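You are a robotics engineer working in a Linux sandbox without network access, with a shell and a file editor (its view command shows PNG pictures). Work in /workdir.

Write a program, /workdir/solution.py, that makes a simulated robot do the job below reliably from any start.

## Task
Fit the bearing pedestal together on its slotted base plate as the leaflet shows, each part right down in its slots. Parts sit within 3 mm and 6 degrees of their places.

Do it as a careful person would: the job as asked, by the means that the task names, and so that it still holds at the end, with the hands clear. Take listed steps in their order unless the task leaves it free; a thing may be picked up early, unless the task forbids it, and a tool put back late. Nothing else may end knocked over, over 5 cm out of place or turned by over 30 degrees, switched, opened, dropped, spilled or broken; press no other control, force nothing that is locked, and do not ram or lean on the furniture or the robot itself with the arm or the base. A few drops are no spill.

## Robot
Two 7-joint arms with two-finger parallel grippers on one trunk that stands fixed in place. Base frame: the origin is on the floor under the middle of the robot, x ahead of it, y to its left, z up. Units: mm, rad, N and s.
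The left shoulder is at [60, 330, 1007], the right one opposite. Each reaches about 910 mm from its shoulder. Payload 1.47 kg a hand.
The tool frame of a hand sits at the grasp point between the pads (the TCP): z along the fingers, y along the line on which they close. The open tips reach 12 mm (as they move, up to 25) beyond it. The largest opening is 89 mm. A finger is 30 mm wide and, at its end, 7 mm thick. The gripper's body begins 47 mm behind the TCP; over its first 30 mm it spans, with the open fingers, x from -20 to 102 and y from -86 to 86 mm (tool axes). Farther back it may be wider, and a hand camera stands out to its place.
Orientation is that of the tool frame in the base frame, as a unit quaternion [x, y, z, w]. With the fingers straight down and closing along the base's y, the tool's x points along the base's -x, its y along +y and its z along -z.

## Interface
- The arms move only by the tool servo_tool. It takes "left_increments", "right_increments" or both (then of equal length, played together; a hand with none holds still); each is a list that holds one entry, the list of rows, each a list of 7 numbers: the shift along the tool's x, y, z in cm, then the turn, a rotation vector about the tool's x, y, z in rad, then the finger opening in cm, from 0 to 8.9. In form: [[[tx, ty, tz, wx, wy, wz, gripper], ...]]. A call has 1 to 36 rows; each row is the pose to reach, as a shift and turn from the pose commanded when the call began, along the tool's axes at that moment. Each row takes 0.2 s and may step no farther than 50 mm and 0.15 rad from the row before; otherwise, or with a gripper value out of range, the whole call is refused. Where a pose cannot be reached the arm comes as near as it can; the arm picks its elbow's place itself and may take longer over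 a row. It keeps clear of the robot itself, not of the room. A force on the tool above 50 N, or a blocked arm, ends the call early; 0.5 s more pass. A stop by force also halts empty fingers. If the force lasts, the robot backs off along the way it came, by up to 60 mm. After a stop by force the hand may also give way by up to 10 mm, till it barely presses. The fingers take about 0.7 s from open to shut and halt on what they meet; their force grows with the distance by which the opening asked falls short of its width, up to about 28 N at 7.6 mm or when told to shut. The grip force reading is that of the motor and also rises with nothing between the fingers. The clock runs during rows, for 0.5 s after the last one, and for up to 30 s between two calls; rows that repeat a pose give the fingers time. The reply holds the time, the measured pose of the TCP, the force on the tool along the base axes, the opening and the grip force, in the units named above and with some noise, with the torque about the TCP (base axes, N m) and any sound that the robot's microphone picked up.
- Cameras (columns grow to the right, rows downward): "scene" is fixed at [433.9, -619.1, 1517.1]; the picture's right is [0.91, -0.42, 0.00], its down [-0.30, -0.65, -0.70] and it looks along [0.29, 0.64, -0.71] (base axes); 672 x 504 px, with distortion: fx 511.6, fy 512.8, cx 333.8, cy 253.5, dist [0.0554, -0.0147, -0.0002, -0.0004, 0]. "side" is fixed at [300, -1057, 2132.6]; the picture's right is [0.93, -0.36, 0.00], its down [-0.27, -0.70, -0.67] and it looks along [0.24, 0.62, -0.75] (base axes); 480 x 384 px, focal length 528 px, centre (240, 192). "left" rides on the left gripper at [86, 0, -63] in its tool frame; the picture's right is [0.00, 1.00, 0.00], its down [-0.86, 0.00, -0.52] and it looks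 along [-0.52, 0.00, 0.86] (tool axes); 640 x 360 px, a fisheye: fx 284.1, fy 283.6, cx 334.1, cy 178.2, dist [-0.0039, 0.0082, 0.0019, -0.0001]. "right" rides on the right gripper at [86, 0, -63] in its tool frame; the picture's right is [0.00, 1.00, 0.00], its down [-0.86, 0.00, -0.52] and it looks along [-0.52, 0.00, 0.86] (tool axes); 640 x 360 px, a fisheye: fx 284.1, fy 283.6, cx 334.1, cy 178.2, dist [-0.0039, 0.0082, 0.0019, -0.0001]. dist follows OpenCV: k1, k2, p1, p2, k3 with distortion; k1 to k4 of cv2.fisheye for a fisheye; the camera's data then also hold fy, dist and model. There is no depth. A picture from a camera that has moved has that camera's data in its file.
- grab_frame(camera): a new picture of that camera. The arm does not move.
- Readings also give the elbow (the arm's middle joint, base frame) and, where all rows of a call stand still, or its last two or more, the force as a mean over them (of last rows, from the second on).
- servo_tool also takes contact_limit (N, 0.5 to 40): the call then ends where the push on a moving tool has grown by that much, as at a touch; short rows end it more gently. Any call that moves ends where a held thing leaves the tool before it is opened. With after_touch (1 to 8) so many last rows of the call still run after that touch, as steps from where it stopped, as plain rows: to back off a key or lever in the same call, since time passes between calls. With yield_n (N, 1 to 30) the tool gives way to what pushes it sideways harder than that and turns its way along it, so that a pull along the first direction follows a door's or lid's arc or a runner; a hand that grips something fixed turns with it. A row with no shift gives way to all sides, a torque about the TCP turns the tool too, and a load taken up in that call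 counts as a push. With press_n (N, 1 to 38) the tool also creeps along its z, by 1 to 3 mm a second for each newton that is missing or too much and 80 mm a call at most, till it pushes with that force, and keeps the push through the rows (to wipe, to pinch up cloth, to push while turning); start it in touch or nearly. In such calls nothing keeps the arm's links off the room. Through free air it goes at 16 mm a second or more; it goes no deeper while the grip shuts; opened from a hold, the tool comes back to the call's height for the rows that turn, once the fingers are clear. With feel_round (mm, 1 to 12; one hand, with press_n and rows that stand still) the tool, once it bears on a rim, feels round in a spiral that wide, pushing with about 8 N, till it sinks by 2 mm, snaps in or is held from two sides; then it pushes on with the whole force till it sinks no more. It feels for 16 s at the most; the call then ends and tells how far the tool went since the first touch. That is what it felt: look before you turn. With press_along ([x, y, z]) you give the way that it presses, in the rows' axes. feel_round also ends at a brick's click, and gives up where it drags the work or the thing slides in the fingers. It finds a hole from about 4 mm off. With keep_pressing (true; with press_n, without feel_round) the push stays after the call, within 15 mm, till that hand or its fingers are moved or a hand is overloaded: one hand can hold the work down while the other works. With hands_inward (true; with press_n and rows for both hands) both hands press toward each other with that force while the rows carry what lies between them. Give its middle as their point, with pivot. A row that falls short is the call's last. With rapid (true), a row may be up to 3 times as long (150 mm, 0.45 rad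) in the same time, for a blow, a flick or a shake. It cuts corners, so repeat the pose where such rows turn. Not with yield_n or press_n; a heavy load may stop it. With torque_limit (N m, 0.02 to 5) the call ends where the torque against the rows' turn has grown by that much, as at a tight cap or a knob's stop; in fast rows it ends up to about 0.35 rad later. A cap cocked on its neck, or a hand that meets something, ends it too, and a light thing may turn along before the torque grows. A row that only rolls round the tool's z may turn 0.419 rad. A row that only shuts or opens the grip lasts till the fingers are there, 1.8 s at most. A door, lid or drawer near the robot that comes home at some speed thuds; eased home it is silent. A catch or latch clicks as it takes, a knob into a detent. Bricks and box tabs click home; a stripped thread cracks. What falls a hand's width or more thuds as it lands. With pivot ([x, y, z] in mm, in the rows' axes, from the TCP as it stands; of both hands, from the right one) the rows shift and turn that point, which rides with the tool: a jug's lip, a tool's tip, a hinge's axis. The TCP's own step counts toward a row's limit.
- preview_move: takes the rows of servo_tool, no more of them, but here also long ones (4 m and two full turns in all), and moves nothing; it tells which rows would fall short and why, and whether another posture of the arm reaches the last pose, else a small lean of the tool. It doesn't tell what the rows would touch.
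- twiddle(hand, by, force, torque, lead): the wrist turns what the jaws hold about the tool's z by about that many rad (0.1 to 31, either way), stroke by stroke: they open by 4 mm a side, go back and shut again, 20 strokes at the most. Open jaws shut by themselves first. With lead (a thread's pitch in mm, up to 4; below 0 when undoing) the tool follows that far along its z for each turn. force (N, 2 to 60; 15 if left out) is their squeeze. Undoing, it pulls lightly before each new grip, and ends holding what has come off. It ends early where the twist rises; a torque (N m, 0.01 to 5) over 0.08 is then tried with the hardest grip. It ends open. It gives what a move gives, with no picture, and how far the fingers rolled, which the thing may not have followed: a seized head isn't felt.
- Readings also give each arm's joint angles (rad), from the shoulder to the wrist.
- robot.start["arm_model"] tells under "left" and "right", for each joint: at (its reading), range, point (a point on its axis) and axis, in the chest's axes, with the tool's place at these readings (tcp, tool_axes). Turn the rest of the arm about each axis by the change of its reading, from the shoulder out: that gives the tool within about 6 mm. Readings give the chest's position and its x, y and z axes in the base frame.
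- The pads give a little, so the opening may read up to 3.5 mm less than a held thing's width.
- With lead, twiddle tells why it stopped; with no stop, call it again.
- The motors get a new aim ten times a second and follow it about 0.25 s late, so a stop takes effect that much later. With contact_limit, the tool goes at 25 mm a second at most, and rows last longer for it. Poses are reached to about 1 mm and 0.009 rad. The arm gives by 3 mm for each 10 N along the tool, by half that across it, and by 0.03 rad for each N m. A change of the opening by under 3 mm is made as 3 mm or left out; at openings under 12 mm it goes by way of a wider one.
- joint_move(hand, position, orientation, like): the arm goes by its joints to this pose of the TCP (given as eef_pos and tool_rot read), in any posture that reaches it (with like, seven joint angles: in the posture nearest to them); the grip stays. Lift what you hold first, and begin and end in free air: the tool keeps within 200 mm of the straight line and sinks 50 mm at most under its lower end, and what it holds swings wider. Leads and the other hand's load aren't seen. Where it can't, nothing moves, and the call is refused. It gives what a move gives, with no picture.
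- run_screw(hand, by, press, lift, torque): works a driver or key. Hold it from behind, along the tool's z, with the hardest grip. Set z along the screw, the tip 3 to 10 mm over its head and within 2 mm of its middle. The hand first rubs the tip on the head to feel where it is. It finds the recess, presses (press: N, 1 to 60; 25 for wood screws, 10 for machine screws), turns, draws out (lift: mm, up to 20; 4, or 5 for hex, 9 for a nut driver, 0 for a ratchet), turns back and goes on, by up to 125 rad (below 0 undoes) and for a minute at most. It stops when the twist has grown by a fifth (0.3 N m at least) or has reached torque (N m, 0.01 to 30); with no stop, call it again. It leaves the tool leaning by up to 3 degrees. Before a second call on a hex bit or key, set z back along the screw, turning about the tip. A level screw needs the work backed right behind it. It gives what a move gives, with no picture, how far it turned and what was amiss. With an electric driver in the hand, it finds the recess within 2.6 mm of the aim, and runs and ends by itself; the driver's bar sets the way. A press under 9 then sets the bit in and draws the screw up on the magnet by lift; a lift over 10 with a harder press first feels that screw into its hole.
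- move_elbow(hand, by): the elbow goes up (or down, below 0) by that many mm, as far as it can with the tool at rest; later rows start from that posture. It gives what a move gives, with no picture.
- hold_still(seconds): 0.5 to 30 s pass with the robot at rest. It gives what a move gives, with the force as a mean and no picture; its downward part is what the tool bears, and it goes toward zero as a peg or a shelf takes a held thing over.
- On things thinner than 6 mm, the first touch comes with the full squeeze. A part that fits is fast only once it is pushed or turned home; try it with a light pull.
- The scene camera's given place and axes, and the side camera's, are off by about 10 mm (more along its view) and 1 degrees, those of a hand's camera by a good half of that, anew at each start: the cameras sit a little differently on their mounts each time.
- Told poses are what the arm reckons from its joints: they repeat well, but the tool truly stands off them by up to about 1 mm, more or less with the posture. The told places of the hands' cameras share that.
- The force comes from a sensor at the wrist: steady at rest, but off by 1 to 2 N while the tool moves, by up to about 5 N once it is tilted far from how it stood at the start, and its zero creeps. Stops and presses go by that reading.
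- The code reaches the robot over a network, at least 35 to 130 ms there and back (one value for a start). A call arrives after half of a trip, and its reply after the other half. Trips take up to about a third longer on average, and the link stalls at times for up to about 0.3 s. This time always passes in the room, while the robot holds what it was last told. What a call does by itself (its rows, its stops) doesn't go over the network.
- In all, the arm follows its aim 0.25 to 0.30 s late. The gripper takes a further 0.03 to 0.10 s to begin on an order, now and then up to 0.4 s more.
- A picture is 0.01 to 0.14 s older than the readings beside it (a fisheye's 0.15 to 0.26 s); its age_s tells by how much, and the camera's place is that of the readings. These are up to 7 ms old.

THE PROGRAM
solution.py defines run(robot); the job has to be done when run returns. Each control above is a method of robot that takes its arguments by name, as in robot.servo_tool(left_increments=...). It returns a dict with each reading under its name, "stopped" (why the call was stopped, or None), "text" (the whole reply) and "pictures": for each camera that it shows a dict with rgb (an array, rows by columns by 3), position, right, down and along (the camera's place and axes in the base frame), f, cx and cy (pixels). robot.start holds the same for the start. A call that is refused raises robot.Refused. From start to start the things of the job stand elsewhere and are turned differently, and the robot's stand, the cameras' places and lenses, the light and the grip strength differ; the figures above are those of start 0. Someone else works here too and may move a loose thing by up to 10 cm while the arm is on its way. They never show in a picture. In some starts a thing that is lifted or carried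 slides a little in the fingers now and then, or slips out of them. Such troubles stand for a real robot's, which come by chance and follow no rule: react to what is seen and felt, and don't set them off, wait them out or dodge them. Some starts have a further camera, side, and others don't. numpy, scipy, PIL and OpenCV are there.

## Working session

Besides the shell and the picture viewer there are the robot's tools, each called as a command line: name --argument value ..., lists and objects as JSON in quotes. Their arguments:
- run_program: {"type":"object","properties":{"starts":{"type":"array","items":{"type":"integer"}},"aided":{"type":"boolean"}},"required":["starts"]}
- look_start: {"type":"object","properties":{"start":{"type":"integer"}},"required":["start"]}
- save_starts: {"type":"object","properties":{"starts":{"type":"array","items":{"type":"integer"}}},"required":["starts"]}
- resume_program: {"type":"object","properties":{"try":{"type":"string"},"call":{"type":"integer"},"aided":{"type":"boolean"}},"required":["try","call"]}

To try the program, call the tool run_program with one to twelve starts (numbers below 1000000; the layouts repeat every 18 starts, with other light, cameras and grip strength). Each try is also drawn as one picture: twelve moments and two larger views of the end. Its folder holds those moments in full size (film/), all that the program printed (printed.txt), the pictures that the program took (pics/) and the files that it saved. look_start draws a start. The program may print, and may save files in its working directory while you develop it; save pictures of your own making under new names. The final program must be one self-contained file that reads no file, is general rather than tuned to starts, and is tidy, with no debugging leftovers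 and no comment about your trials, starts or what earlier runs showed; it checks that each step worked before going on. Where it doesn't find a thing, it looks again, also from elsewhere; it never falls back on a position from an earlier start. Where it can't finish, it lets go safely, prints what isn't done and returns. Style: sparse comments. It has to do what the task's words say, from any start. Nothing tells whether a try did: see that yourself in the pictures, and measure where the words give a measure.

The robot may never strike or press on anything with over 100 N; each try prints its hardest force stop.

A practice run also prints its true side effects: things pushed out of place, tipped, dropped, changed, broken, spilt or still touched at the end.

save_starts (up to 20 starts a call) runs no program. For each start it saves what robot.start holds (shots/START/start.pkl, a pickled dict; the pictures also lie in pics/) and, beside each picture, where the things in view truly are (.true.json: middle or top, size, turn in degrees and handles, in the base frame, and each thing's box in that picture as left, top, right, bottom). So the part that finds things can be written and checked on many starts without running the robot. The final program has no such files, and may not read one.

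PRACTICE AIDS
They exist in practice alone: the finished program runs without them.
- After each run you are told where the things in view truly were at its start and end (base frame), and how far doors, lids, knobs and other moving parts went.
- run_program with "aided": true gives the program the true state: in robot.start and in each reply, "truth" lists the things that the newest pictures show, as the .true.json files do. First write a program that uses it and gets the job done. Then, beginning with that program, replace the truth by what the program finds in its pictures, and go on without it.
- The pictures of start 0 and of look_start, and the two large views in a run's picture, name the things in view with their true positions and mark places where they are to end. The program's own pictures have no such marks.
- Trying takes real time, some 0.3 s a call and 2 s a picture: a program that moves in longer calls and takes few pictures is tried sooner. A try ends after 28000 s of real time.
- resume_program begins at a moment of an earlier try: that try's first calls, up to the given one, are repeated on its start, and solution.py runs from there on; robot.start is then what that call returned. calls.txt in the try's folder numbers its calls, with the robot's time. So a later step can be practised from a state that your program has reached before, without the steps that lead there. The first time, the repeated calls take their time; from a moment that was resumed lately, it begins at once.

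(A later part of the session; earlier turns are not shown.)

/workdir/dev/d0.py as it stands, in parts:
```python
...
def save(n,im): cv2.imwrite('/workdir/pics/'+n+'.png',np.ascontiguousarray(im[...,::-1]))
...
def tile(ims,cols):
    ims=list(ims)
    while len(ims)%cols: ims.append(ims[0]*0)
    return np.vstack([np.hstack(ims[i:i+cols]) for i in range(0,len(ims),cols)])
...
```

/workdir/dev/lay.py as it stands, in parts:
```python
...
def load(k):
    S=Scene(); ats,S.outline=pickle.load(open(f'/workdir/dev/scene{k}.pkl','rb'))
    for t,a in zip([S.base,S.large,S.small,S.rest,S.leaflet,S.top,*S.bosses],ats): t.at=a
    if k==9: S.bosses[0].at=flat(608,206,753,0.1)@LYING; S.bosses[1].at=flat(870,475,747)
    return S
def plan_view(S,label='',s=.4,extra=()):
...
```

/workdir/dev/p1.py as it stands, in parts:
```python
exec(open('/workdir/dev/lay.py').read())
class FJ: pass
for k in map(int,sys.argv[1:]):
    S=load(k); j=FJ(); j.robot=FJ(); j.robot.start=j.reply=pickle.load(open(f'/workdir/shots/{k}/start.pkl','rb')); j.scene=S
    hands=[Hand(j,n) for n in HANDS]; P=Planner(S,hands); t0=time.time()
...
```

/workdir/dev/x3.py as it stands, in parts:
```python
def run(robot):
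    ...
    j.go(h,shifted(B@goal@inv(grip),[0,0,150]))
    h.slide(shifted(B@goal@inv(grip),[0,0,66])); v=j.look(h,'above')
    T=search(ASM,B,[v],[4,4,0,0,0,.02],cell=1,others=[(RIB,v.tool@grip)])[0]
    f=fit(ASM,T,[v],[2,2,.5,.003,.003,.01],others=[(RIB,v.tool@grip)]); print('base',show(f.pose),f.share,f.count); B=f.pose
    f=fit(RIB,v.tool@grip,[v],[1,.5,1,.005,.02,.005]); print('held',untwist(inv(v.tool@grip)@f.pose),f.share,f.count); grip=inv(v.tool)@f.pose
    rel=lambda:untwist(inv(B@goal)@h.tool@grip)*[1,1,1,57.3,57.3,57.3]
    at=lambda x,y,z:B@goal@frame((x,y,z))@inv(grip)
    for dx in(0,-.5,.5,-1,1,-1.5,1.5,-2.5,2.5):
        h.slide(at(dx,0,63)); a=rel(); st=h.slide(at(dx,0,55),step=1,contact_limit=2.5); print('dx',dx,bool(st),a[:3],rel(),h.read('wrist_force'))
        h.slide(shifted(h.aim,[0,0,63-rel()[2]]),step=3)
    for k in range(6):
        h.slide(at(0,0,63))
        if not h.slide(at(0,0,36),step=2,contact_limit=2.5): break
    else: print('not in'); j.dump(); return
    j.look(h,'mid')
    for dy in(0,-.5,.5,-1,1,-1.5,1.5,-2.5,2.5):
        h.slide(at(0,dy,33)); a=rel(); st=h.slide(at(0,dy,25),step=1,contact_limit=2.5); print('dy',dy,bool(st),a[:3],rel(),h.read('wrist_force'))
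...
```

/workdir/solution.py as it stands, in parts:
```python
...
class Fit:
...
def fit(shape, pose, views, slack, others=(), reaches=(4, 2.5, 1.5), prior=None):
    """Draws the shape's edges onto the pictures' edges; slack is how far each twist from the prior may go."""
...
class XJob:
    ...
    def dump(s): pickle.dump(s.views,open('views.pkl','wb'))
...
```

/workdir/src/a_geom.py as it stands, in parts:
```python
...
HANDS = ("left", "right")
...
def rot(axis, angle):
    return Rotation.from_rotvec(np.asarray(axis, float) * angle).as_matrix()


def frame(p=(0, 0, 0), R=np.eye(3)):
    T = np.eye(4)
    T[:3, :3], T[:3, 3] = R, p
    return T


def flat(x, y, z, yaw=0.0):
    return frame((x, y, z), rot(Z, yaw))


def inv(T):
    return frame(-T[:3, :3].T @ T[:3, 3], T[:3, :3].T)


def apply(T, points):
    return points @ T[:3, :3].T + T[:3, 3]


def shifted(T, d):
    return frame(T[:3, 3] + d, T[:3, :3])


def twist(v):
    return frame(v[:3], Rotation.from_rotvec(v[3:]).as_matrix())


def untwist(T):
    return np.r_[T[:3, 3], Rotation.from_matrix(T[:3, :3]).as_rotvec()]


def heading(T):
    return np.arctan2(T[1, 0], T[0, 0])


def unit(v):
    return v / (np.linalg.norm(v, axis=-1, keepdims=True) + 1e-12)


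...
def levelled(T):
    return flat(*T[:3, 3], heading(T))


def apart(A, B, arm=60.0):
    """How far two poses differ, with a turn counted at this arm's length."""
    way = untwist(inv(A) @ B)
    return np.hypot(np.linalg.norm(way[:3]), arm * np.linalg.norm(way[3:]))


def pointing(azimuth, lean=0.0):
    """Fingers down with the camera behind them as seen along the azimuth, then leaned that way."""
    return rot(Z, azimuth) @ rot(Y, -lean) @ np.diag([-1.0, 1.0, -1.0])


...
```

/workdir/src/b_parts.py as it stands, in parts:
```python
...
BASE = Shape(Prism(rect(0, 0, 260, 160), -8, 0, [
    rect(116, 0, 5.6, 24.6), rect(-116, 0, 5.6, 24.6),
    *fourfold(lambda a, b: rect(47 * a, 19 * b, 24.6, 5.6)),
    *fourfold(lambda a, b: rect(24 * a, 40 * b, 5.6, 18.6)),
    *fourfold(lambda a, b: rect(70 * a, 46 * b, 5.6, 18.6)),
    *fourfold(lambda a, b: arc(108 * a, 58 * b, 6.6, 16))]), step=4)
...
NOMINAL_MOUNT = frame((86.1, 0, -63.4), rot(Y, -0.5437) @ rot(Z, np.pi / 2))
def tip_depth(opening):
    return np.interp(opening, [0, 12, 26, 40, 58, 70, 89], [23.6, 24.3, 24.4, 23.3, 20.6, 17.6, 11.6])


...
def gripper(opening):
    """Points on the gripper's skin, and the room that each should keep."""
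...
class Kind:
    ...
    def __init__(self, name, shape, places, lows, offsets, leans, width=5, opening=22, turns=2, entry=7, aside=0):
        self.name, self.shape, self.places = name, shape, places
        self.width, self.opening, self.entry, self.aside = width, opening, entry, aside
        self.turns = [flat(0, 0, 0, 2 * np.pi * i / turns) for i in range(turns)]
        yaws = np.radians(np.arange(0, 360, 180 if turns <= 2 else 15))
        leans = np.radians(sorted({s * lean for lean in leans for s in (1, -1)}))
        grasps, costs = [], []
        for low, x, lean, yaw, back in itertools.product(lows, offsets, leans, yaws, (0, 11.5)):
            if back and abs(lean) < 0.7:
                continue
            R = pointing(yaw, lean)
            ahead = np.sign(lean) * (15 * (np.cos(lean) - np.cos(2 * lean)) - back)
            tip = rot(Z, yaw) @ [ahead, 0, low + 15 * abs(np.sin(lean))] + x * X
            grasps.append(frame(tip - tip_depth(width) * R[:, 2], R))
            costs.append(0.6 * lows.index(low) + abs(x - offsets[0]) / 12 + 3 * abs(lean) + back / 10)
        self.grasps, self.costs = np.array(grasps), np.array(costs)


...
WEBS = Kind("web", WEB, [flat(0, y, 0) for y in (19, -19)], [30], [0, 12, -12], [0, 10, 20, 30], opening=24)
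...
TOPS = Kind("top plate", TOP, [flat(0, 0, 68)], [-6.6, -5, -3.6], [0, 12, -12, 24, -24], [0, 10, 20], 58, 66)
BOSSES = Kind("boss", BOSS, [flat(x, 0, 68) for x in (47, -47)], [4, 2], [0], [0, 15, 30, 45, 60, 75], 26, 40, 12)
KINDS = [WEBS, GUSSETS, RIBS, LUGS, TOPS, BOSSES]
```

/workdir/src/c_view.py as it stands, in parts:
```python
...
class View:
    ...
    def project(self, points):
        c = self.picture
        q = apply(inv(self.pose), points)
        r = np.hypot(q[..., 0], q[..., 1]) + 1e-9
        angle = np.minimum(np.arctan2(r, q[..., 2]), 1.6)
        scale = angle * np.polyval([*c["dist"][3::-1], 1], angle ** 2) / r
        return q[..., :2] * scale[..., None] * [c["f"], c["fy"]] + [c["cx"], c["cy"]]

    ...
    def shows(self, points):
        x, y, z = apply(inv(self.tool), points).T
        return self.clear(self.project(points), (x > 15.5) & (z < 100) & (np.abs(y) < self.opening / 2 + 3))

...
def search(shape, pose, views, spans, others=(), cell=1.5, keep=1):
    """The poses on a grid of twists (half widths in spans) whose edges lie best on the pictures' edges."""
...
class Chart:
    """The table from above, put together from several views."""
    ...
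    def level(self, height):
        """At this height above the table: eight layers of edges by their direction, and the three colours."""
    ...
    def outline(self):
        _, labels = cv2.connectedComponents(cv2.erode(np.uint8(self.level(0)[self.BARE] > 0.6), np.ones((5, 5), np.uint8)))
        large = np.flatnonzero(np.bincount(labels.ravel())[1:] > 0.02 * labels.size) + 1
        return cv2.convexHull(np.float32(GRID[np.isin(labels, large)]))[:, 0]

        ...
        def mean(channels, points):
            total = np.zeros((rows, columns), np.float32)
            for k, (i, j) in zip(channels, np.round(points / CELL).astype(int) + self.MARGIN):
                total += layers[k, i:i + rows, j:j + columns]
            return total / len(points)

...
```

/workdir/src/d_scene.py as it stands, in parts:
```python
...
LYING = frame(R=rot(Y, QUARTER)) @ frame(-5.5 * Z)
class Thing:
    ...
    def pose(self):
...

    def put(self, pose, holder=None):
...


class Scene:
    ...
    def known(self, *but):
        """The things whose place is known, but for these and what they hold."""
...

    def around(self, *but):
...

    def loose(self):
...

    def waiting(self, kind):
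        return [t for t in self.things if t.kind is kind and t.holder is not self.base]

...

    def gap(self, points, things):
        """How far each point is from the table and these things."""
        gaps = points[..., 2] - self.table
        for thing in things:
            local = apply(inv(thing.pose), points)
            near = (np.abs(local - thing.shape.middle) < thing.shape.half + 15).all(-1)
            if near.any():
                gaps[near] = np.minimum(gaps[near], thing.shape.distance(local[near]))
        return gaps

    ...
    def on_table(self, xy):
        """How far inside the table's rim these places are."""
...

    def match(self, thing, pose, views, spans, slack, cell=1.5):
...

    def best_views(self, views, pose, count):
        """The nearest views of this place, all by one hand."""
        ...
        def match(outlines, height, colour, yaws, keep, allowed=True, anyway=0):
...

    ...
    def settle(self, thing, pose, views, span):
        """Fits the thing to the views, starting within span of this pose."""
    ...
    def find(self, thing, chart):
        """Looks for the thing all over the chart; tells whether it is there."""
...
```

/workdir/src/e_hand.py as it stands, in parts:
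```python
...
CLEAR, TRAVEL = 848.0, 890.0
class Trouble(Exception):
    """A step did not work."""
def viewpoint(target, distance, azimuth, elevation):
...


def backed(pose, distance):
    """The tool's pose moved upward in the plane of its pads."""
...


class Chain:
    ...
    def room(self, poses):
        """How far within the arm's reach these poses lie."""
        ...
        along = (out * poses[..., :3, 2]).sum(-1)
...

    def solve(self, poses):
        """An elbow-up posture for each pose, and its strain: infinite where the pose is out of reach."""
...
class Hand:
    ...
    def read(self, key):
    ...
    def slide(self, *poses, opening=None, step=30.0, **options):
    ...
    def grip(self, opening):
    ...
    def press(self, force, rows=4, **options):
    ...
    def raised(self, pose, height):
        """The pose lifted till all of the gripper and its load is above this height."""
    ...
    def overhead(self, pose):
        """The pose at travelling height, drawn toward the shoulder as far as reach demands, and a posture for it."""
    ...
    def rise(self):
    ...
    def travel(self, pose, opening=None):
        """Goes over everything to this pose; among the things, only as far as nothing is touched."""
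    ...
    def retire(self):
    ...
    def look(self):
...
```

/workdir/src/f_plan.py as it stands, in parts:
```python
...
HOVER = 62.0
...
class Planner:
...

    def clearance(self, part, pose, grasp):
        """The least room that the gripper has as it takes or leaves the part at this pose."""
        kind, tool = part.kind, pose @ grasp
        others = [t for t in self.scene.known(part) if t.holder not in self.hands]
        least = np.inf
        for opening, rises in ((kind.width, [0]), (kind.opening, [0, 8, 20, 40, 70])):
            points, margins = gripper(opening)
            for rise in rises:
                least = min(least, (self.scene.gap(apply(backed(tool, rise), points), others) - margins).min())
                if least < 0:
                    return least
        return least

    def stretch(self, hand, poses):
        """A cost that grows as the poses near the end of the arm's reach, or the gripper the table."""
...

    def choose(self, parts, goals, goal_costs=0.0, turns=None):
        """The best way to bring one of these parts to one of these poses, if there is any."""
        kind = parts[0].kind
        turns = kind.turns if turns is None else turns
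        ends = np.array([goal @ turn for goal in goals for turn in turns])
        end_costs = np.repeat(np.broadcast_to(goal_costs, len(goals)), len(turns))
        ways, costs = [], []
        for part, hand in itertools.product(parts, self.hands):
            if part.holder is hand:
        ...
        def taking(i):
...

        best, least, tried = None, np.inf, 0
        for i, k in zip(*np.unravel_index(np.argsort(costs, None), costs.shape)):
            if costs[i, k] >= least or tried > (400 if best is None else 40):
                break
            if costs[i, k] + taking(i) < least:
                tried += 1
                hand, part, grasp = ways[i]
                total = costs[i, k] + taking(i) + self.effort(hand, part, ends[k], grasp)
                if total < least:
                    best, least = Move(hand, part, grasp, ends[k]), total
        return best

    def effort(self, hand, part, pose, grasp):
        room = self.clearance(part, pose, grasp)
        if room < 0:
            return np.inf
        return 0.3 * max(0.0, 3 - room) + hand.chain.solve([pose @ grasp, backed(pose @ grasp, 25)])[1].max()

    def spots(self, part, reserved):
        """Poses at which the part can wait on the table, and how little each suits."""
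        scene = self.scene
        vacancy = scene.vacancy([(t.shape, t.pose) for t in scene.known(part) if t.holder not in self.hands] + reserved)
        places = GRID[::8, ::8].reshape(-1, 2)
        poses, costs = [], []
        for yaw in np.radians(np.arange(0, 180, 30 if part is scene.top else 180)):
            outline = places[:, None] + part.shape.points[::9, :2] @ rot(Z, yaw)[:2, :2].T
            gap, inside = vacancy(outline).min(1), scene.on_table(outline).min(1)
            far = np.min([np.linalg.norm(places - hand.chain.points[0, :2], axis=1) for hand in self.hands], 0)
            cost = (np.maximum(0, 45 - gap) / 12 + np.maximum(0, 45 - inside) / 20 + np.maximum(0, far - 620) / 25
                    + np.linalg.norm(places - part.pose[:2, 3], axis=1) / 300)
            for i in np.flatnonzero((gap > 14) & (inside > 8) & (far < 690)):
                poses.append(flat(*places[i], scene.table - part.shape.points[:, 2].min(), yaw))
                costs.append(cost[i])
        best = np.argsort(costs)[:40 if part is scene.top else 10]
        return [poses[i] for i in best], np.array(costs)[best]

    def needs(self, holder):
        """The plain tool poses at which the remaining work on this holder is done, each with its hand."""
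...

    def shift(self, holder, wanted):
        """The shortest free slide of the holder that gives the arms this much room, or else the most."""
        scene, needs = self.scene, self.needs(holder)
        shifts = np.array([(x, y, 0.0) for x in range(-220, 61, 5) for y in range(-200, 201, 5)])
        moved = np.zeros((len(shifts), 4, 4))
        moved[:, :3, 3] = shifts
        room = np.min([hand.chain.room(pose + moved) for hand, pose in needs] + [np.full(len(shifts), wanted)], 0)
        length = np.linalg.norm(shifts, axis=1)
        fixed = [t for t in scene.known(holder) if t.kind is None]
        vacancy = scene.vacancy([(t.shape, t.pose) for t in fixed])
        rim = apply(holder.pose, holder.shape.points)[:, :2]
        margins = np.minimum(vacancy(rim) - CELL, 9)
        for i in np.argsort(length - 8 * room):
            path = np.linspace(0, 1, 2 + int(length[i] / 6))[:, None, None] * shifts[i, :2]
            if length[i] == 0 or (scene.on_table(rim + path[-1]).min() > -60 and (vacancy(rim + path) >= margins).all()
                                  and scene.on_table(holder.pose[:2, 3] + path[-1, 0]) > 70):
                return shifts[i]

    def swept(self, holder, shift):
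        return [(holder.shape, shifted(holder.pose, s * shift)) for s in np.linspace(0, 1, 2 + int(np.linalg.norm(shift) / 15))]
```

```bash
cd /workdir; python - <<'EOF'
p='src/f_plan.py'; s=open(p).read()
a=s.index('    def shift(self, holder, wanted):'); b=s.index('    def swept(self')
s=s[:a]+'''    def room(self, holder, shifts=np.zeros((1, 3))):
        moved = np.zeros((len(shifts), 4, 4))
        moved[:, :3, 3] = shifts
        return np.min([hand.chain.room(pose + moved) for hand, pose in self.needs(holder)] + [np.full(len(shifts), 14)], 0)

    def shift(self, holder):
        """The slide that brings the work on this holder within reach, and how far it nudges the plate rest."""
        scene = self.scene
        if self.room(holder)[0] > 5:
            return np.zeros(3), 0.0
        shifts = np.array([(x, y, 0.0) for x in range(-220, 61, 5) for y in range(-200, 201, 5)])
        length = np.linalg.norm(shifts, axis=1)
        costs = length - 8 * self.room(holder, shifts)
        walls = scene.vacancy([(t.shape, t.pose) for t in scene.known(holder, scene.rest) if t.kind is None])
        rest = scene.vacancy([(t.shape, t.pose) for t in scene.known() if t is scene.rest])
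        rim = apply(holder.pose, holder.shape.points)[:, :2]
        best, least = None, np.inf
        for i in np.argsort(costs):
            if costs[i] >= least:
                break
            path = rim + np.linspace(0, 1, 2 + int(length[i] / 4))[:, None, None] * shifts[i, :2]
            if length[i] and (scene.on_table(path[-1]).min() < -60 or scene.on_table(path[-1].mean(0)) < 70
                              or (walls(path) < np.minimum(walls(rim) - CELL, 9)).any()):
                continue
            nudge = length[i] * np.maximum.accumulate((rest(path) < CELL).any(1)).mean()
            if nudge < 36 and costs[i] + 3 * nudge < least:
                best, least = (shifts[i], nudge), costs[i] + 3 * nudge
        return best

'''+s[b:]
open(p,'w').write(s)
p='src/d_scene.py'; s=open(p).read()
a=s.index('    def waiting(self'); b=s.index('    def gap(self')
s=s[:a]+'''    def sits(self, part, place):
        return part.holder is self.base and np.linalg.norm(part.at[:3, 3] - place[:3, 3]) < 2.5

    def waiting(self, kind):
        return [t for t in self.things if t.kind is kind and not any(self.sits(t, p) for p in kind.places)]

    def open_places(self, kind):
        return [p for p in kind.places if not any(self.sits(t, p) for t in self.things)]

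'''+s[b:]
open(p,'w').write(s)
EOF
cat > src/g_job.py <<'EOF'


# ---------------------------------------------------------------- the job

OVERVIEW = [((620, 400), 370, -22, 72), ((780, 300), 330, 0, 65), ((600, 60), 370, 10, 72), ((600, 250), 340, 180, 80)]
CLOSER = [((500, 520), 300, -70, 75), ((760, 480), 280, -10, 55), ((780, 130), 280, 20, 55), ((520, 130), 300, -70, 75)]


class Job:
    def __init__(self, robot):
        self.robot, self.reply, self.scene = robot, robot.start, Scene()
        self.hands = [Hand(self, name) for name in HANDS]
        self.planner = Planner(self.scene, self.hands)
        self.active = None
        self.slid = {}

    def call(self, control, **arguments):
        try:
            self.reply = getattr(self.robot, control)(**arguments)
        except self.robot.Refused as refusal:
            raise Trouble(f"{control} was refused: {refusal}") from None
        for hand in self.hands:
            part = hand.load
            if part and hand.opening < 0.45 * part.kind.width:
                part.put(None)
                hand.aim = hand.pose
                raise Trouble(f"a {part.name} slipped out of the fingers")
        return self.reply["stopped"]

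    def make_way(self, hand):
        if self.active is not hand:
            other, self.active = self.hands[self.hands[0] is hand], None
            self.active = other
            other.retire()
            self.active = hand

    # ------------------------------------------------------------ seeing

    def pictures(self, hand, places):
        views = []
        for (x, y), distance, azimuth, elevation in places:
            target = np.array([x, y * hand.side, self.scene.table + 10])
            hand.travel(viewpoint(target, distance, np.radians(azimuth * hand.side), elevation), None if hand.load else 89)
            views.append(hand.look())
        return views

    def calibrate(self, hand, overview):
        """Finds how the hand's camera is mounted, from views of the base plate from all sides; returns these."""
        def spot(view, pose):
            start = search(BASE, pose, [view], [15, 15, 12, 0, 0, 0.06], cell=3)[0]
            return fit(BASE, start, [view], [20, 20, 20, 0.05, 0.05, 0.05], reaches=(7, 4, 2.5, 1.5))

        def misses(z):
            rows = [untwist(inv(base @ twist(z[6:])) @ v.pose @ twist(z[:6]) @ inv(v.pose) @ f.pose) for v, f in sightings]
            return np.r_[np.ravel(rows * np.repeat([1, 150], 3)), z[:6] * np.repeat([0.03, 15], 3), 0.3 * z[8]]

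        fits = []
        for view in overview:
            chart = Chart([view], self.scene.table)
            guesses = chart.match(BASE.prisms[0].loops, 8, chart.level(8)[Chart.STEEL], np.radians(np.arange(0, 180, 2.5)), 2)
            fits += [spot(view, pose) for pose in guesses]
        rough = max(fits, key=lambda f: f.merit, default=Fit(None))
        if rough.share < 0.45:
            return None
        base = flat(*rough.pose[:2, 3], self.scene.table + 8, heading(rough.pose))
        centre = base[:3, 3]
        bearing = np.arctan2(*(centre - hand.chain.points[0])[1::-1])
        views = []
        for azimuth, elevation in ((-135, 85), (-45, 45), (45, 50), (135, 80)):
            options = list(itertools.product((0, 20, -20, 40, -40), (0, 10, -10, 20, -20), (250, 290)))
            poses = np.array([viewpoint(centre, d, bearing + np.radians(azimuth + a), elevation + e) for a, e, d in options])
            skins = np.array([apply(pose, gripper(89)[0][::10]) for pose in poses])
            cost = hand.chain.solve(poses)[1] + np.abs(options) @ [0.01, 0.03, 0.005]
            cost[(skins[..., 0].max(1) > centre[0] + 150) | (skins[..., 2].min(1) < CLEAR + 15)] = np.inf
            if np.isfinite(cost.min()):
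                hand.travel(poses[cost.argmin()])
                views.append(hand.look())
        sightings = [(view, f) for view in views if (f := spot(view, base)).share > 0.45]
        if len(sightings) < 3:
            return None
        result = least_squares(misses, np.zeros(12))
        if result.fun.std() > 0.8:
            return None
        hand.mount = hand.mount @ twist(result.x[:6])
        return views

    def survey(self):
        views = []
        for hand in self.hands:
            for places in (OVERVIEW, OVERVIEW, CLOSER):
                overview = self.pictures(hand, places)
                around_base = self.calibrate(hand, overview)
                if around_base:
                    views += overview + around_base
                    break
            else:
                raise Trouble("the base plate was not found")
        self.scene.outline = Chart(views, self.scene.table).outline()
        self.review(views)

    def review(self, views=None):
        """Looks over the whole table, and finds what is not where it was."""
        scene = self.scene
        views = views or [v for hand in self.hands for v in self.pictures(hand, OVERVIEW)]
        missing = [t for t in scene.things if t.holder is None]
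        for thing in missing:
            if thing.at is not None:
                seen = scene.settle(thing, thing.at, scene.best_views(views, thing.at, 3), 6)
                thing.put(seen.pose if seen.share > 0.5 and seen.count > 50 else None)
        for again in (False, True):
            missing = [t for t in missing if t.at is None]
            if missing and again:
                views += [v for hand in self.hands[::-1] for v in self.pictures(hand, CLOSER)]
            chart = Chart(views, scene.table)
            for thing in missing:
                scene.find(thing, chart)
        for thing in missing:
            if thing.at is None and thing not in (scene.rest, scene.leaflet):
                raise Trouble(f"a {thing.name} was not found")

    def locate(self, thing, view, span=6):
        seen = self.scene.settle(thing, thing.pose, [view], span)
        if seen.share < 0.5 or seen.count < 40:
            raise Trouble(f"the {thing.name} is not where it was")
        thing.put(seen.pose)

    def check_load(self, hand, view):
        """Measures how the part sits in the fingers."""
        part, others = hand.load, self.scene.around(hand.load)
        seen = fit(part.shape, part.pose, [view], [1, 0.5, 1, 0.005, 0.02, 0.005], others)
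        self.note("held", seen.share, seen.count, untwist(inv(part.pose) @ seen.pose))
        if seen.share > 0.5:
            part.put(seen.pose, hand)

    def note(self, *words):
        pass

    # ------------------------------------------------------------ handling

    def take_hold(self, move):
        """Shuts the fingers on the part; tells whether it did, or found the part elsewhere than planned."""
        hand, part, kind = move.hand, move.part, move.part.kind
        planned = part.pose @ move.grasp
        hand.travel(backed(planned, HOVER), kind.opening)
        self.locate(part.holder or part, hand.look())
        tool = part.pose @ move.grasp
        if apart(planned, tool) > 6:
            return False
        hand.slide(backed(tool, HOVER - 4))
        if hand.slide(tool, step=6, contact_limit=5) and apart(hand.aim, tool) > 3.5:
            raise Trouble(f"the fingers met something on their way to a {part.name}")
        hand.grip(0)
        if abs(hand.opening - kind.width + 0.7) > 2.5:
            hand.grip(kind.opening)
            raise Trouble(f"the fingers did not get a {part.name}")
        return True

    def pick(self, move):
        hand, part = move.hand, move.part
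        if part.holder is not hand:
            if not self.take_hold(move):
                return False
            off = untwist(inv(hand.pose) @ part.pose @ move.grasp) * [1, 0, 1, 0, 1, 0]
            part.at, part.holder = twist(off) @ inv(move.grasp), hand
            hand.slide(shifted(hand.aim, 14 * Z), step=4)
            hand.rise()
        return True

    def let_go(self, hand, pose, holder=None):
        part = hand.load
        part.put(pose, holder)
        hand.grip(part.kind.opening)
        hand.slide(shifted(hand.aim, 12 * Z), shifted(hand.aim, HOVER * Z), step=12)

    def seat(self, hand, holder, place):
        """Puts the part that the hand holds down into its slots."""
        part, kind = hand.load, hand.load.kind

        def tool(rise, aside=0):
            return levelled(holder.pose @ place) @ frame((aside, 0, rise)) @ inv(part.at)

        def offset():
            return (inv(holder.pose @ place) @ part.pose)[:3, 3]

        def line_up(pose):
            for _ in range(3):
                planned = pose()
                hand.travel(planned)
                view = hand.look()
                self.check_load(hand, view)
                self.locate(holder, view)
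                if apart(planned, pose()) < 4:
                    return
            raise Trouble(f"the {holder.name} does not keep its place")

        line_up(lambda: hand.raised(tool(0, kind.aside), CLEAR))
        for _ in range(3):
            line_up(lambda: tool(kind.entry + 6, kind.aside))
            hand.slide(tool(kind.entry + 3), step=2)
            self.note("above", offset())
            for _ in range(4):
                hand.slide(shifted(hand.aim, -(offset()[2] + 2) * Z), step=2, contact_limit=3)
                height = offset()[2]
                self.note("touch", offset(), hand.read("wrist_force"))
                if height < 3.5:
                    break
                hand.press(10, 2, feel_round=3)
                self.note("felt", offset(), self.reply["text"][:200])
                if not 2 < offset()[2] < height - 1.5:
                    break
            hand.press(10, 6)
            self.note("pressed", offset(), hand.read("wrist_force"))
            if abs(offset()[2]) < 2.5:
                self.let_go(hand, holder.pose @ place, holder)
                return self.inspect(part, hand.look())
            hand.slide(shifted(hand.aim, (kind.entry + 6 - offset()[2]) * Z), step=4)
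        raise Trouble(f"a {part.name} does not go into its place")

    def inspect(self, part, view):
        self.locate(part.holder, view)
        seen = self.scene.match(part, part.pose, [view], [2, 2, 8, 0, 0, 0], [1, 1, 3, 0.05, 0.05, 0.02], 1.0)
        self.note("inspect", seen.share, seen.count, untwist(inv(part.pose) @ seen.pose))

    def park(self, part, reserved=()):
        """Sets the part down on a free spot of the table, within easy reach."""
        spots, costs = self.planner.spots(part, list(reserved))
        move = self.planner.choose([part], spots, costs) if spots else None
        if move is None:
            raise Trouble(f"there is no way to set a {part.name} aside")
        if self.pick(move):
            hand = move.hand
            hand.travel(move.goal @ frame(25 * Z) @ inv(part.at))
            self.check_load(hand, hand.look())
            hand.slide(move.goal @ frame(22 * Z) @ inv(part.at))
            hand.slide(shifted(hand.aim, -27 * Z), step=2, contact_limit=3)
            if abs(part.pose[2, 3] - move.goal[2, 3]) > 4.5:
                raise Trouble(f"a {part.name} did not come down on the table")
            self.let_go(hand, flat(*part.pose[:2, 3], move.goal[2, 3], heading(part.pose)))

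    def drag(self, holder, shift):
        """Slides a board or the base plate over the table by a part that stands in it."""
        moves = [self.planner.choose([part], [shifted(part.pose, shift)], turns=[np.eye(4)], carrier=holder)
                 for part in self.scene.parts(holder) if part.kind not in (TOPS, BOSSES)]
        moves = sorted(filter(None, moves), key=lambda m: (m.part.kind is not WEBS, np.linalg.norm(m.part.at[:2, 3])))
        if not moves:
            raise Trouble(f"there is no way to slide the {holder.name}")
        move, hand = moves[0], moves[0].hand
        if self.take_hold(move):
            before, held = holder.pose, inv(hand.pose) @ holder.pose
            hand.slide(shifted(hand.aim, shift + 3 * unit(shift)), step=4, contact_limit=30)
            hand.slide(hand.pose)
            holder.put(levelled(shifted(hand.pose @ held, (before - hand.pose @ held)[2, 3] * Z)))
            self.slid[holder] = self.slid.get(holder, 0) + (holder.pose - before)[:3, 3]
            hand.grip(move.part.kind.opening)
            hand.slide(shifted(hand.aim, 12 * Z), shifted(hand.aim, HOVER * Z), step=12)
            self.locate(holder, hand.look(), 12)

    # ------------------------------------------------------------ the order of the work

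    def prepare(self):
        """Does one thing that has to be done before the next part goes in; tells whether there was any."""
        scene, planner = self.scene, self.planner
        slides = {holder: planner.shift(holder) for holder in (scene.large, scene.small, scene.base)}
        for board in (scene.large, scene.small):
            way_back = -self.slid.get(board, np.zeros(3))
            if np.linalg.norm(way_back) > 30 and planner.room(board, way_back[None])[0] > 5:
                slides[board] = way_back, 0.0
        slides = {holder: slide for holder, slide in slides.items() if slide[0].any()}
        reserved = [(BASE, scene.base.pose), *(area for holder, (shift, _) in slides.items() for area in planner.swept(holder, shift))]
        if any(nudge for _, nudge in slides.values()):
            reserved += planner.swept(scene.rest, sum(nudge * unit(shift) for shift, nudge in slides.values()))
        vacancy = scene.vacancy(reserved)
        for part in sorted(scene.loose(), key=lambda t: t is scene.top):
            if vacancy(apply(part.pose, part.shape.points)[:, :2]).min() < 10:
                self.park(part, reserved)
                return True
        for holder, (shift, nudge) in slides.items():
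            if scene.parts(holder):
                self.drag(holder, shift)
                if nudge:
                    self.review()
                return True
        return False

    def advance(self, kind):
        scene = self.scene
        held = next((hand.load for hand in self.hands if hand.load), None)
        if held is None and self.prepare():
            return
        if held and held.kind is not kind:
            return self.park(held, [(BASE, scene.base.pose)])
        parts = [held] if held else scene.waiting(kind)
        move = self.planner.choose(parts, [scene.base.pose @ place for place in scene.open_places(kind)])
        if move is None:
            if kind not in (TOPS, BOSSES):
                raise Trouble(f"there is no way to bring a {kind.name} to its place")
            return self.park(parts[0], [(BASE, scene.base.pose)])
        place = inv(scene.base.pose) @ move.goal
        if self.pick(move):
            self.seat(move.hand, scene.base, place)

    def assemble(self):
        troubles = 0
        for kind in KINDS:
            for _ in range(40):
                if not self.scene.open_places(kind):
                    break
                try:
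                    self.advance(kind)
                except Trouble as trouble:
                    troubles += 1
                    if troubles > 2:
                        raise
                    print(f"{trouble}; looking again")
                    self.review()
            else:
                raise Trouble(f"the work on a {kind.name} makes no headway")

    def finish(self):
        for hand in self.hands:
            hand.retire()


def run(robot):
    job = Job(robot)
    try:
        job.survey()
        job.assemble()
    except Trouble as trouble:
        print(f"Not finished: {trouble}.")
    job.finish()
EOF
python - <<'EOF'
p='/workdir/src/g_job.py'; s=open(p).read()
s=s.replace('''            other, self.active = self.hands[self.hands[0] is hand], None
            self.active = other
            other.retire()
''','''            self.active = self.hands[self.hands[0] is hand]
            self.active.retire()
''')
open(p,'w').write(s)
p='/workdir/src/f_plan.py'; s=open(p).read()
s=s.replace('def choose(self, parts, goals, goal_costs=0.0, turns=None):','def choose(self, parts, goals, goal_costs=0.0, turns=None, carrier=None):')
s=s.replace("total = costs[i, k] + taking(i) + self.effort(hand, part, ends[k], grasp)","total = costs[i, k] + taking(i) + self.effort(hand, part, ends[k], grasp, carrier)")
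s=s.replace("def effort(self, hand, part, pose, grasp):\n        room = self.clearance(part, pose, grasp)","def effort(self, hand, part, pose, grasp, carrier=None):\n        room = self.clearance(part, pose, grasp, carrier)")
s=s.replace("def clearance(self, part, pose, grasp):","def clearance(self, part, pose, grasp, carrier):")
s=s.replace("others = [t for t in self.scene.known(part) if t.holder not in self.hands]","others = [t for t in self.scene.known(part, carrier or part) if t.holder not in self.hands]")
open(p,'w').write(s)
EOF
cat > dev/p2.py <<'EOF'
# planner-only dry run: handling is replaced by ideal state changes
exec(open('/workdir/dev/lay.py').read()); exec(open('/workdir/src/g_job.py').read())
class R: Refused=ValueError
def desc(m):
    T=m.part.pose@m.grasp; G=m.goal@m.grasp
    return f"{m.hand.name[0]} {m.part.name} lean {np.degrees(np.arccos(-m.grasp[2,2])):.0f} room {m.hand.chain.room(T):.0f}/{m.hand.chain.room(G):.0f}"
class Dry(Job):
    def review(s,v=None): s.out.append('review')
    def pick(s,m): s.out.append(desc(m)); s.m=m; m.hand.overhead(m.part.pose@m.grasp); m.hand.overhead(m.goal@m.grasp); return True
    def seat(s,h,holder,place): s.m.part.at,s.m.part.holder=place,holder
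    def park(s,part,reserved=()):
        spots,costs=s.planner.spots(part,list(reserved)); m=s.planner.choose([part],spots,costs) if spots else None
        if m is None: raise Trouble('no park '+part.name)
        s.out.append('PARK '+desc(m)+f' {m.goal[:2,3]}'); part.put(m.goal); s.ims.append((apply(part.pose,part.shape.points),(255,0,255)))
    def take_hold(s,m): s.out.append('DRAG '+desc(m)+f' {(m.goal-m.part.pose)[:2,3].round()}'); d=(m.goal-m.part.pose)[:3,3]; h=m.part.holder; h.put(shifted(h.pose,d)); s.slid[h]=s.slid.get(h,0)+d; s.ims.append((apply(h.pose,h.shape.points),(0,150,0))); return False
ims=[]
for k in map(int,sys.argv[1:]):
    r=R(); r.start=pickle.load(open(f'/workdir/shots/{k}/start.pkl','rb')); j=Dry(r); j.scene=j.planner.scene=load(k); j.out=[]; j.ims=[]; t0=time.time()
    try: j.assemble()
    except Trouble as e: j.out.append('FAIL '+str(e))
    print(k,round(time.time()-t0),'; '.join(o for o in j.out if o[:4].isupper() or 'lean 0' not in o or 'top' in o),flush=True)
    ims.append(plan_view(load(k),str(k),extra=j.ims))
save('lay2',tile(ims,3))
EOF
python dev/p2.py $(seq 0 17)
```

```text
0 7 PARK l boss lean 0 room 27/45 [ 580. -100.]; PARK l top plate lean 0 room 146/129 [620. 520.]; DRAG l web lean 0 room 24/65 [-40.  35.]; DRAG l web lean 0 room 44/123 [-85.  10.]; DRAG l lug lean 0 room 126/86 [ 40. -35.]; l top plate lean 0 room 129/125; l boss lean nan room 45/79; l boss lean 30 room 25/85
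1 7 PARK l boss lean 0 room 97/89 [540. -80.]; PARK l top plate lean 0 room 215/176 [520. 620.]; DRAG l web lean 0 room 140/181 [-65. -60.]; l top plate lean 0 room 176/195; l boss lean 15 room 69/133
2 8 PARK r boss lean 0 room 107/214 [500. -80.]; PARK l top plate lean 0 room 132/192 [560. 500.]; DRAG l web lean 0 room 38/134 [-85.  45.]; l top plate lean 0 room 192/129
3 7 PARK l boss lean 0 room 224/118 [500. -80.]; PARK l top plate lean 10 room 369/138 [520. 640.]; DRAG l web lean 0 room 49/69 [-20.   0.]; DRAG l web lean 0 room 162/172 [-25. -35.]; l top plate lean 0 room 165/186; l boss lean 15 room 63/264
4 8 PARK l boss lean 15 room 52/153 [560. 440.]; PARK l top plate lean 0 room 280/151 [580. 560.]; DRAG l web lean 0 room 42/67 [-25.   0.]; DRAG l web lean 0 room 61/100 [-50. -10.]; l web lean 10 room 31/43; l top plate lean 0 room 151/80
5 6 PARK l top plate lean 0 room 188/203 [560. 460.]; DRAG r web lean 0 room 99/133 [-60.  35.]; l lug lean 10 room 90/34; l top plate lean 0 room 203/115; l boss lean 15 room 219/48; r boss lean 30 room 33/66
6 7 PARK r boss lean 0 room 42/210 [ 540. -160.]; PARK l top plate lean 0 room 149/232 [540. 420.]; DRAG l web lean 0 room 72/132 [-55.  25.]; l lug lean 10 room 201/29; l top plate lean 0 room 232/122; l boss lean 15 room 21/232
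7 6 DRAG l web lean 0 room 116/125 [-15. -10.]; l lug lean 10 room 80/40; r top plate lean 0 room 70/77
8 6 r top plate lean 0 room 39/62; l boss lean nan room 119/86
9 6 PARK l top plate lean 0 room 185/131 [560. 640.]; DRAG l web lean 0 room 17/66 [-45. -35.]; DRAG l web lean 0 room 62/152 [-120.  -55.]; DRAG l lug lean 0 room 122/71 [45. 35.]; r gusset lean 10 room 50/102; l top plate lean 0 room 131/138; l boss lean 45 room 34/42; l boss lean 75 room 76/64
10 14 PARK l boss lean nan room 51/197 [580. 280.]; PARK l top plate lean 0 room 169/98 [620. 600.]; DRAG l lug lean 0 room 59/121 [-60. -20.]; review; DRAG l web lean 0 room 33/159 [-165.  -90.]; l web lean 10 room 13/98; DRAG l lug lean 0 room 121/59 [60. 20.]; r gusset lean 10 room 55/53; l top plate lean 0 room 98/145
11 6 PARK l top plate lean 0 room 225/222 [520. 520.]; l top plate lean 0 room 222/139; r boss lean 15 room 73/132
no park boss; looking again
no park boss; looking again
12 6 PARK r boss lean 0 room 117/173 [ 580. -160.]; DRAG r web lean 0 room 101/112 [-20.  10.]; r top plate lean 20 room 101/61; review; review; FAIL no park boss
13 8 PARK l boss lean 0 room 22/208 [560. 440.]; PARK l boss lean 0 room 76/109 [640. 520.]; PARK l top plate lean 0 room 347/161 [560. 580.]; DRAG l web lean 0 room 86/154 [-85. -20.]; l top plate lean 0 room 161/160
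14 6 PARK l boss lean 0 room 65/34 [ 540. -160.]; PARK l top plate lean 0 room 210/204 [540. 520.]; DRAG l web lean 0 room 70/88 [-35. -25.]; l top plate lean 0 room 204/101; l boss lean 15 room 27/140
15 5 DRAG l web lean 0 room 41/132 [-80.  45.]; l top plate lean 10 room 329/80; l boss lean 15 room 24/149
16 7 PARK r boss lean 0 room 149/226 [460. -40.]; l top plate lean 0 room 432/107
17 5 l top plate lean 0 room 443/188/workdir/dev/p2.py:6: RuntimeWarning: invalid value encountered in arccos
  return f"{m.hand.name[0]} {m.part.name} lean {np.degrees(np.arccos(-m.grasp[2,2])):.0f} room {m.hand.chain.room(T):.0f}/{m.hand.chain.room(G):.0f}"
```

```bash
cd /workdir; cat > dev/p3.py <<'EOF'
exec(open('/workdir/dev/lay.py').read()); exec(open('/workdir/src/g_job.py').read())
class R: Refused=ValueError
k=12
r=R(); r.start=pickle.load(open(f'/workdir/shots/{k}/start.pkl','rb')); j=Job(r); S=j.scene=j.planner.scene=load(k); P=j.planner
b=[t for t in S.bosses if t.at[2,2]<.5][0]; print(b.at.round(2))
for h in j.hands:
    T=b.pose@BOSSES.grasps; c=P.stretch(h,T); room=h.chain.room(T)
    rows=[(P.clearance(b,b.pose,BOSSES.grasps[i],None),room[i],np.degrees(np.arccos(-BOSSES.grasps[i][2,2])),np.degrees(np.arcsin(T[i][2,1])),T[i][2,0],c[i]) for i in np.flatnonzero((room>-25)&(T[:,2,2]<-.3))]
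    print(h.name); print(np.array(sorted(rows,reverse=True)[:14]).round(1))
EOF
python dev/p3.py
```

```text
[[ -0.     0.15   0.99 752.56]
 [  0.     0.99  -0.15  25.55]
 [ -1.    -0.    -0.   752.57]
 [  0.     0.     0.     1.  ]]
left
[]
right
[]
```

```bash
cd /workdir; cat > dev/p4.py <<'EOF'
exec(open('/workdir/dev/lay.py').read())
ims=[]
for k,c in((12,(758,22,752)),(9,(608,206,752))):
    V,t,h=survey(k); c=np.array(c,float)
    V=sorted([v for v in V if v.shows(c[None])[0]],key=lambda v:np.linalg.norm(v.pose[:3,3]-c))[:5]
    for v in V:
        uv=v.project(c); im=cv2.resize(cv2.getRectSubPix(np.asarray(v.picture['rgb']),(80,80),tuple(map(float,uv))),None,fx=3.5,fy=3.5,interpolation=cv2.INTER_CUBIC)
        for d,col in((X,(255,0,0)),(Y,(0,255,0))):
            e=(v.project(c+30*d)-uv)*3.5+140; cv2.circle(im,tuple(e.astype(int).tolist()),3,col,-1)
        ims.append(im)
save('ly',tile(ims,5))
EOF
python dev/p4.py
```

```text
(no output)
```

View /workdir/pics/ly.png

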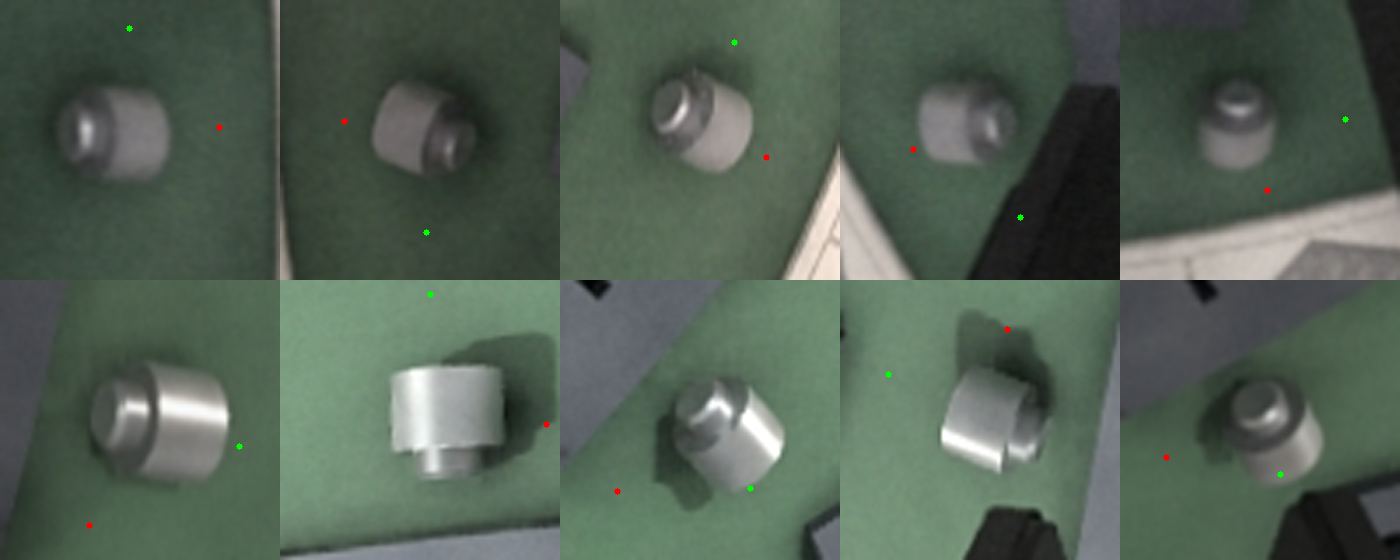

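```bash
cd /workdir; python - <<'EOF'
p='/workdir/src/b_parts.py'; s=open(p).read()
a=s.index('        for low, x, lean, yaw, back in'); b=s.index('        self.grasps, self.costs =')
s=s[:a]+'''        for low, x, lean, yaw in itertools.product(lows, offsets, leans, yaws):
            R, cos = pointing(yaw, lean), np.cos(lean)
            upright, lying = 15 * (cos - np.cos(2 * lean)), 10.5 - 15 * abs(cos)
            for ahead in [upright] * int(cos > 0.4) + [lying] * int(cos < 0.8):
                tip = rot(Z, yaw) @ [np.sign(lean) * ahead, 0, low + 15 * abs(np.sin(lean))] + x * X
                grasps.append(frame(tip - tip_depth(width) * R[:, 2], R))
                costs.append(0.6 * lows.index(low) + abs(x - offsets[0]) / 12 + 3 * abs(lean) + (ahead != upright))
'''+s[b:]
s=s.replace("[4, 2], [0], [0, 15, 30, 45, 60, 75], 26, 40, 12)","[4, 2], [0], range(0, 136, 15), 26, 40, 12)")
open(p,'w').write(s)

p='/workdir/src/f_plan.py'; s=open(p).read()
s=s.replace('''        return [poses[i] for i in best], np.array(costs)[best]
''','''        poses, costs = [poses[i] for i in best], [costs[i] for i in best]
        if part.kind is BOSSES and part.pose[2, 2] < 0.5:
            for (pose, cost), yaw in itertools.product(list(zip(poses, costs)), np.radians(np.arange(90, 271, 45))):
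                poses.append(flat(*pose[:2, 3], scene.table + 13, yaw) @ LYING)
                costs.append(cost + 4 + np.cos(yaw))
        return poses, costs
''')
open(p,'w').write(s)
p='/workdir/src/g_job.py'; s=open(p).read()
s=s.replace("hand.travel(move.goal @ frame(25 * Z) @ inv(part.at))","hand.travel(shifted(move.goal, 25 * Z) @ inv(part.at))")
s=s.replace("hand.slide(move.goal @ frame(22 * Z) @ inv(part.at))","hand.slide(shifted(move.goal, 22 * Z) @ inv(part.at))")
s=s.replace("self.let_go(hand, flat(*part.pose[:2, 3], move.goal[2, 3], heading(part.pose)))","self.let_go(hand, shifted(move.goal, (part.pose - move.goal)[:3, 3] * [1, 1, 0]))")
open(p,'w').write(s)
EOF
python dev/p2.py 12 9 2>/dev/null
cat > dev/patch.py <<'EOF'


# ---- development only
import pickle, time, traceback
np.set_printoptions(suppress=True, linewidth=200, precision=2)
_log = open('log.txt', 'w'); _n = [0]; _views = []
def _fmt(w):
    if isinstance(w, np.ndarray) and w.shape == (6,): return str(w * [1, 1, 1, 57.3, 57.3, 57.3])
    if isinstance(w, np.ndarray) and w.shape == (4, 4): return f"{w[:3,3].round(1)} yaw {np.degrees(heading(w)):.1f} up {np.degrees(w[2,:2]).round(1)}"
    return f'{w:.2f}' if isinstance(w, float) else str(w)
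def _say(*w): print(f'[{_n[0]}]', *map(_fmt, w), file=_log, flush=True)
Job.note = lambda s, *w: _say('   ', *w)
_call = Job.call
def call(s, c, **k):
    _n[0] += 1
    try: return _call(s, c, **k)
    finally:
        if s.reply['stopped'] and 'contact_limit' not in k or 'eard' in s.reply['text'] or 'sound' in s.reply['text']: _say('  !!', c, s.reply['stopped'], [l for l in s.reply['text'].split('\n') if 'eard' in l or 'sound' in l])
Job.call = call
_look = Hand.look
def look(h):
    v = _look(h); _n[0] += 1; v.n = _n[0]
    _views.append((v.n, h.name, v.picture, h.read('eef_pos'), h.opening, h.mount, [(t.at, t.holder and t.holder.name) for t in h.job.scene.things]))
    return v
Hand.look = look
def _wrap(cls, name, before=None, after=None):
    f = getattr(cls, name)
    def g(s, *a, **k):
        if before: _say(name, *before(s, *a, **k))
        try: r = f(s, *a, **k)
        except Trouble as e:
            if not hasattr(e, 'told'): e.told = 1; _say('TROUBLE', e)
            raise
        if after: _say(name, '->', *after(s, r, *a, **k))
        return r
    setattr(cls, name, g)
_wrap(Job, 'take_hold', lambda s, m: (m.hand.name, m.part.name, m.part.pose, 'grasp', m.grasp[:3, 3], np.degrees(np.arccos(min(1, -m.grasp[2, 2]))), 'goal', m.goal), lambda s, r, m: (r, m.hand.opening, untwist(inv(m.hand.pose) @ m.part.pose @ m.grasp), m.hand.read('wrist_force')))
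_wrap(Job, 'seat', lambda s, h, o, p: (h.name, h.load.name, p))
_wrap(Job, 'park', lambda s, p, r=(): (p.name,))
_wrap(Job, 'drag', lambda s, h, d: (h.name, d, h.pose), lambda s, r, h, d: (h.pose,))
_wrap(Job, 'calibrate', None, lambda s, r, h, o: (h.name, r and len(r), untwist(inv(NOMINAL_MOUNT) @ h.mount)))
_wrap(Job, 'review', None, lambda s, r, v=None: [x for t in s.scene.things if t.holder is None for x in ('\n     ', t.name, t.at)])
_wrap(Job, 'advance')
_settle = Scene.settle
def settle(s, t, p, V, span):
    f = _settle(s, t, p, V, span)
    if len(V) == 1 and V[0].n == _n[0]: _say('    locate', t.name, f.share, f.count, untwist(inv(p) @ f.pose))
    return f
Scene.settle = settle
_run = run
def run(robot):
    t0 = time.time()
    try: _run(robot)
    except Exception: traceback.print_exc(); traceback.print_exc(file=_log)
    finally: pickle.dump(_views, open('views.pkl', 'wb')); _say('real', time.time() - t0, 'cpu', time.process_time())
EOF
cat > mk.sh <<'EOF'
#!/bin/sh
cd /workdir; cat src/a_geom.py src/b_parts.py src/c_view.py src/d_scene.py src/e_hand.py src/f_plan.py src/g_job.py $1 > solution.py; python -m pyflakes solution.py 2>/dev/null; python -c "import ast;ast.parse(open('solution.py').read())"; wc -l solution.py
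EOF
chmod +x mk.sh; ./mk.sh dev/patch.py
```

```text
12 7 PARK r boss lean 0 room 117/173 [ 580. -160.]; DRAG r web lean 0 room 101/112 [-20.  10.]; r top plate lean 20 room 101/61; PARK l boss lean 120 room 65/143 [543.8890873 163.8890873]; l boss lean 60 room 254/47
9 6 PARK l top plate lean 0 room 185/131 [560. 640.]; DRAG l web lean 0 room 17/66 [-45. -35.]; DRAG l web lean 0 room 62/152 [-120.  -55.]; DRAG l lug lean 0 room 122/71 [45. 35.]; r gusset lean 10 room 50/102; l top plate lean 0 room 131/138; l boss lean 45 room 39/115; l boss lean 75 room 76/61
1411 solution.py
```

run_program --starts '[16]'

```text
start 16: the program ran to its end; ended at 742 s after 427 calls; force stops 0; side effects: none; picture: runs/016_start16/film.png
truly, at the start (base frame, mm): slotted base plate middle [592.0, 36.0, 744.0], turned -83.0 degrees; long web plate middle [703.0, 320.0, 788.0], turned -99.0 degrees; cross rib middle [646.0, -152.0, 784.0], turned -6.0 degrees; lifting lug middle [607.0, 417.0, 780.0], turned -9.0 degrees; round boss middle [427.0, 42.0, 752.0], turned 9.0 degrees; long web plate middle [654.0, 328.0, 788.0], turned -99.0 degrees; cross rib middle [641.0, -204.0, 784.0], turned -6.0 degrees; lifting lug middle [599.0, 367.0, 780.0], turned -9.0 degrees; round boss middle [498.0, 35.0, 752.0], turned 159.0 degrees; gusset middle [678.0, -268.0, 779.0], turned -6.0 degrees; gusset middle [671.0, -328.0, 779.0], turned -6.0 degrees; gusset middle [591.0, -259.0, 779.0], turned 174.0 degrees; gusset middle [585.0, -318.0, 779.0], turned 174.0 degrees; top plate middle [430.0, 336.0, 754.0], turned -105.0 degrees; plate rest middle [489.0, 292.0, 748.0], turned -92.0 degrees; large parts board middle [646.0, 329.0, 749.0], turned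 -99.0 degrees
truly, at the end (base frame, mm): slotted base plate middle [591.0, 34.0, 744.0], turned -83.0 degrees; long web plate middle [610.0, 36.0, 778.0], turned -83.0 degrees; cross rib middle [583.0, 104.0, 774.0], turned 7.0 degrees; lifting lug middle [604.0, -81.0, 770.0], turned -173.0 degrees; round boss middle [597.0, -13.0, 821.0], turned -106.0 degrees; long web plate middle [572.0, 32.0, 778.0], turned -83.0 degrees; cross rib middle [600.0, -35.0, 774.0], turned 7.0 degrees; lifting lug middle [578.0, 149.0, 770.0], turned 6.0 degrees; round boss middle [586.0, 81.0, 821.0], turned -136.0 degrees; gusset middle [637.0, 15.0, 769.0], turned 6.0 degrees; gusset middle [545.0, 53.0, 769.0], turned -173.0 degrees; gusset middle [551.0, 5.0, 769.0], turned -174.0 degrees; gusset middle [632.0, 63.0, 769.0], turned 7.0 degrees; top plate middle [592.0, 34.0, 812.0], turned -83.0 degrees; plate rest middle [489.0, 291.0, 748.0], turned -92.0 degrees; large parts board middle [646.0, 329.0, 749.0], turned -99.0 degrees
```

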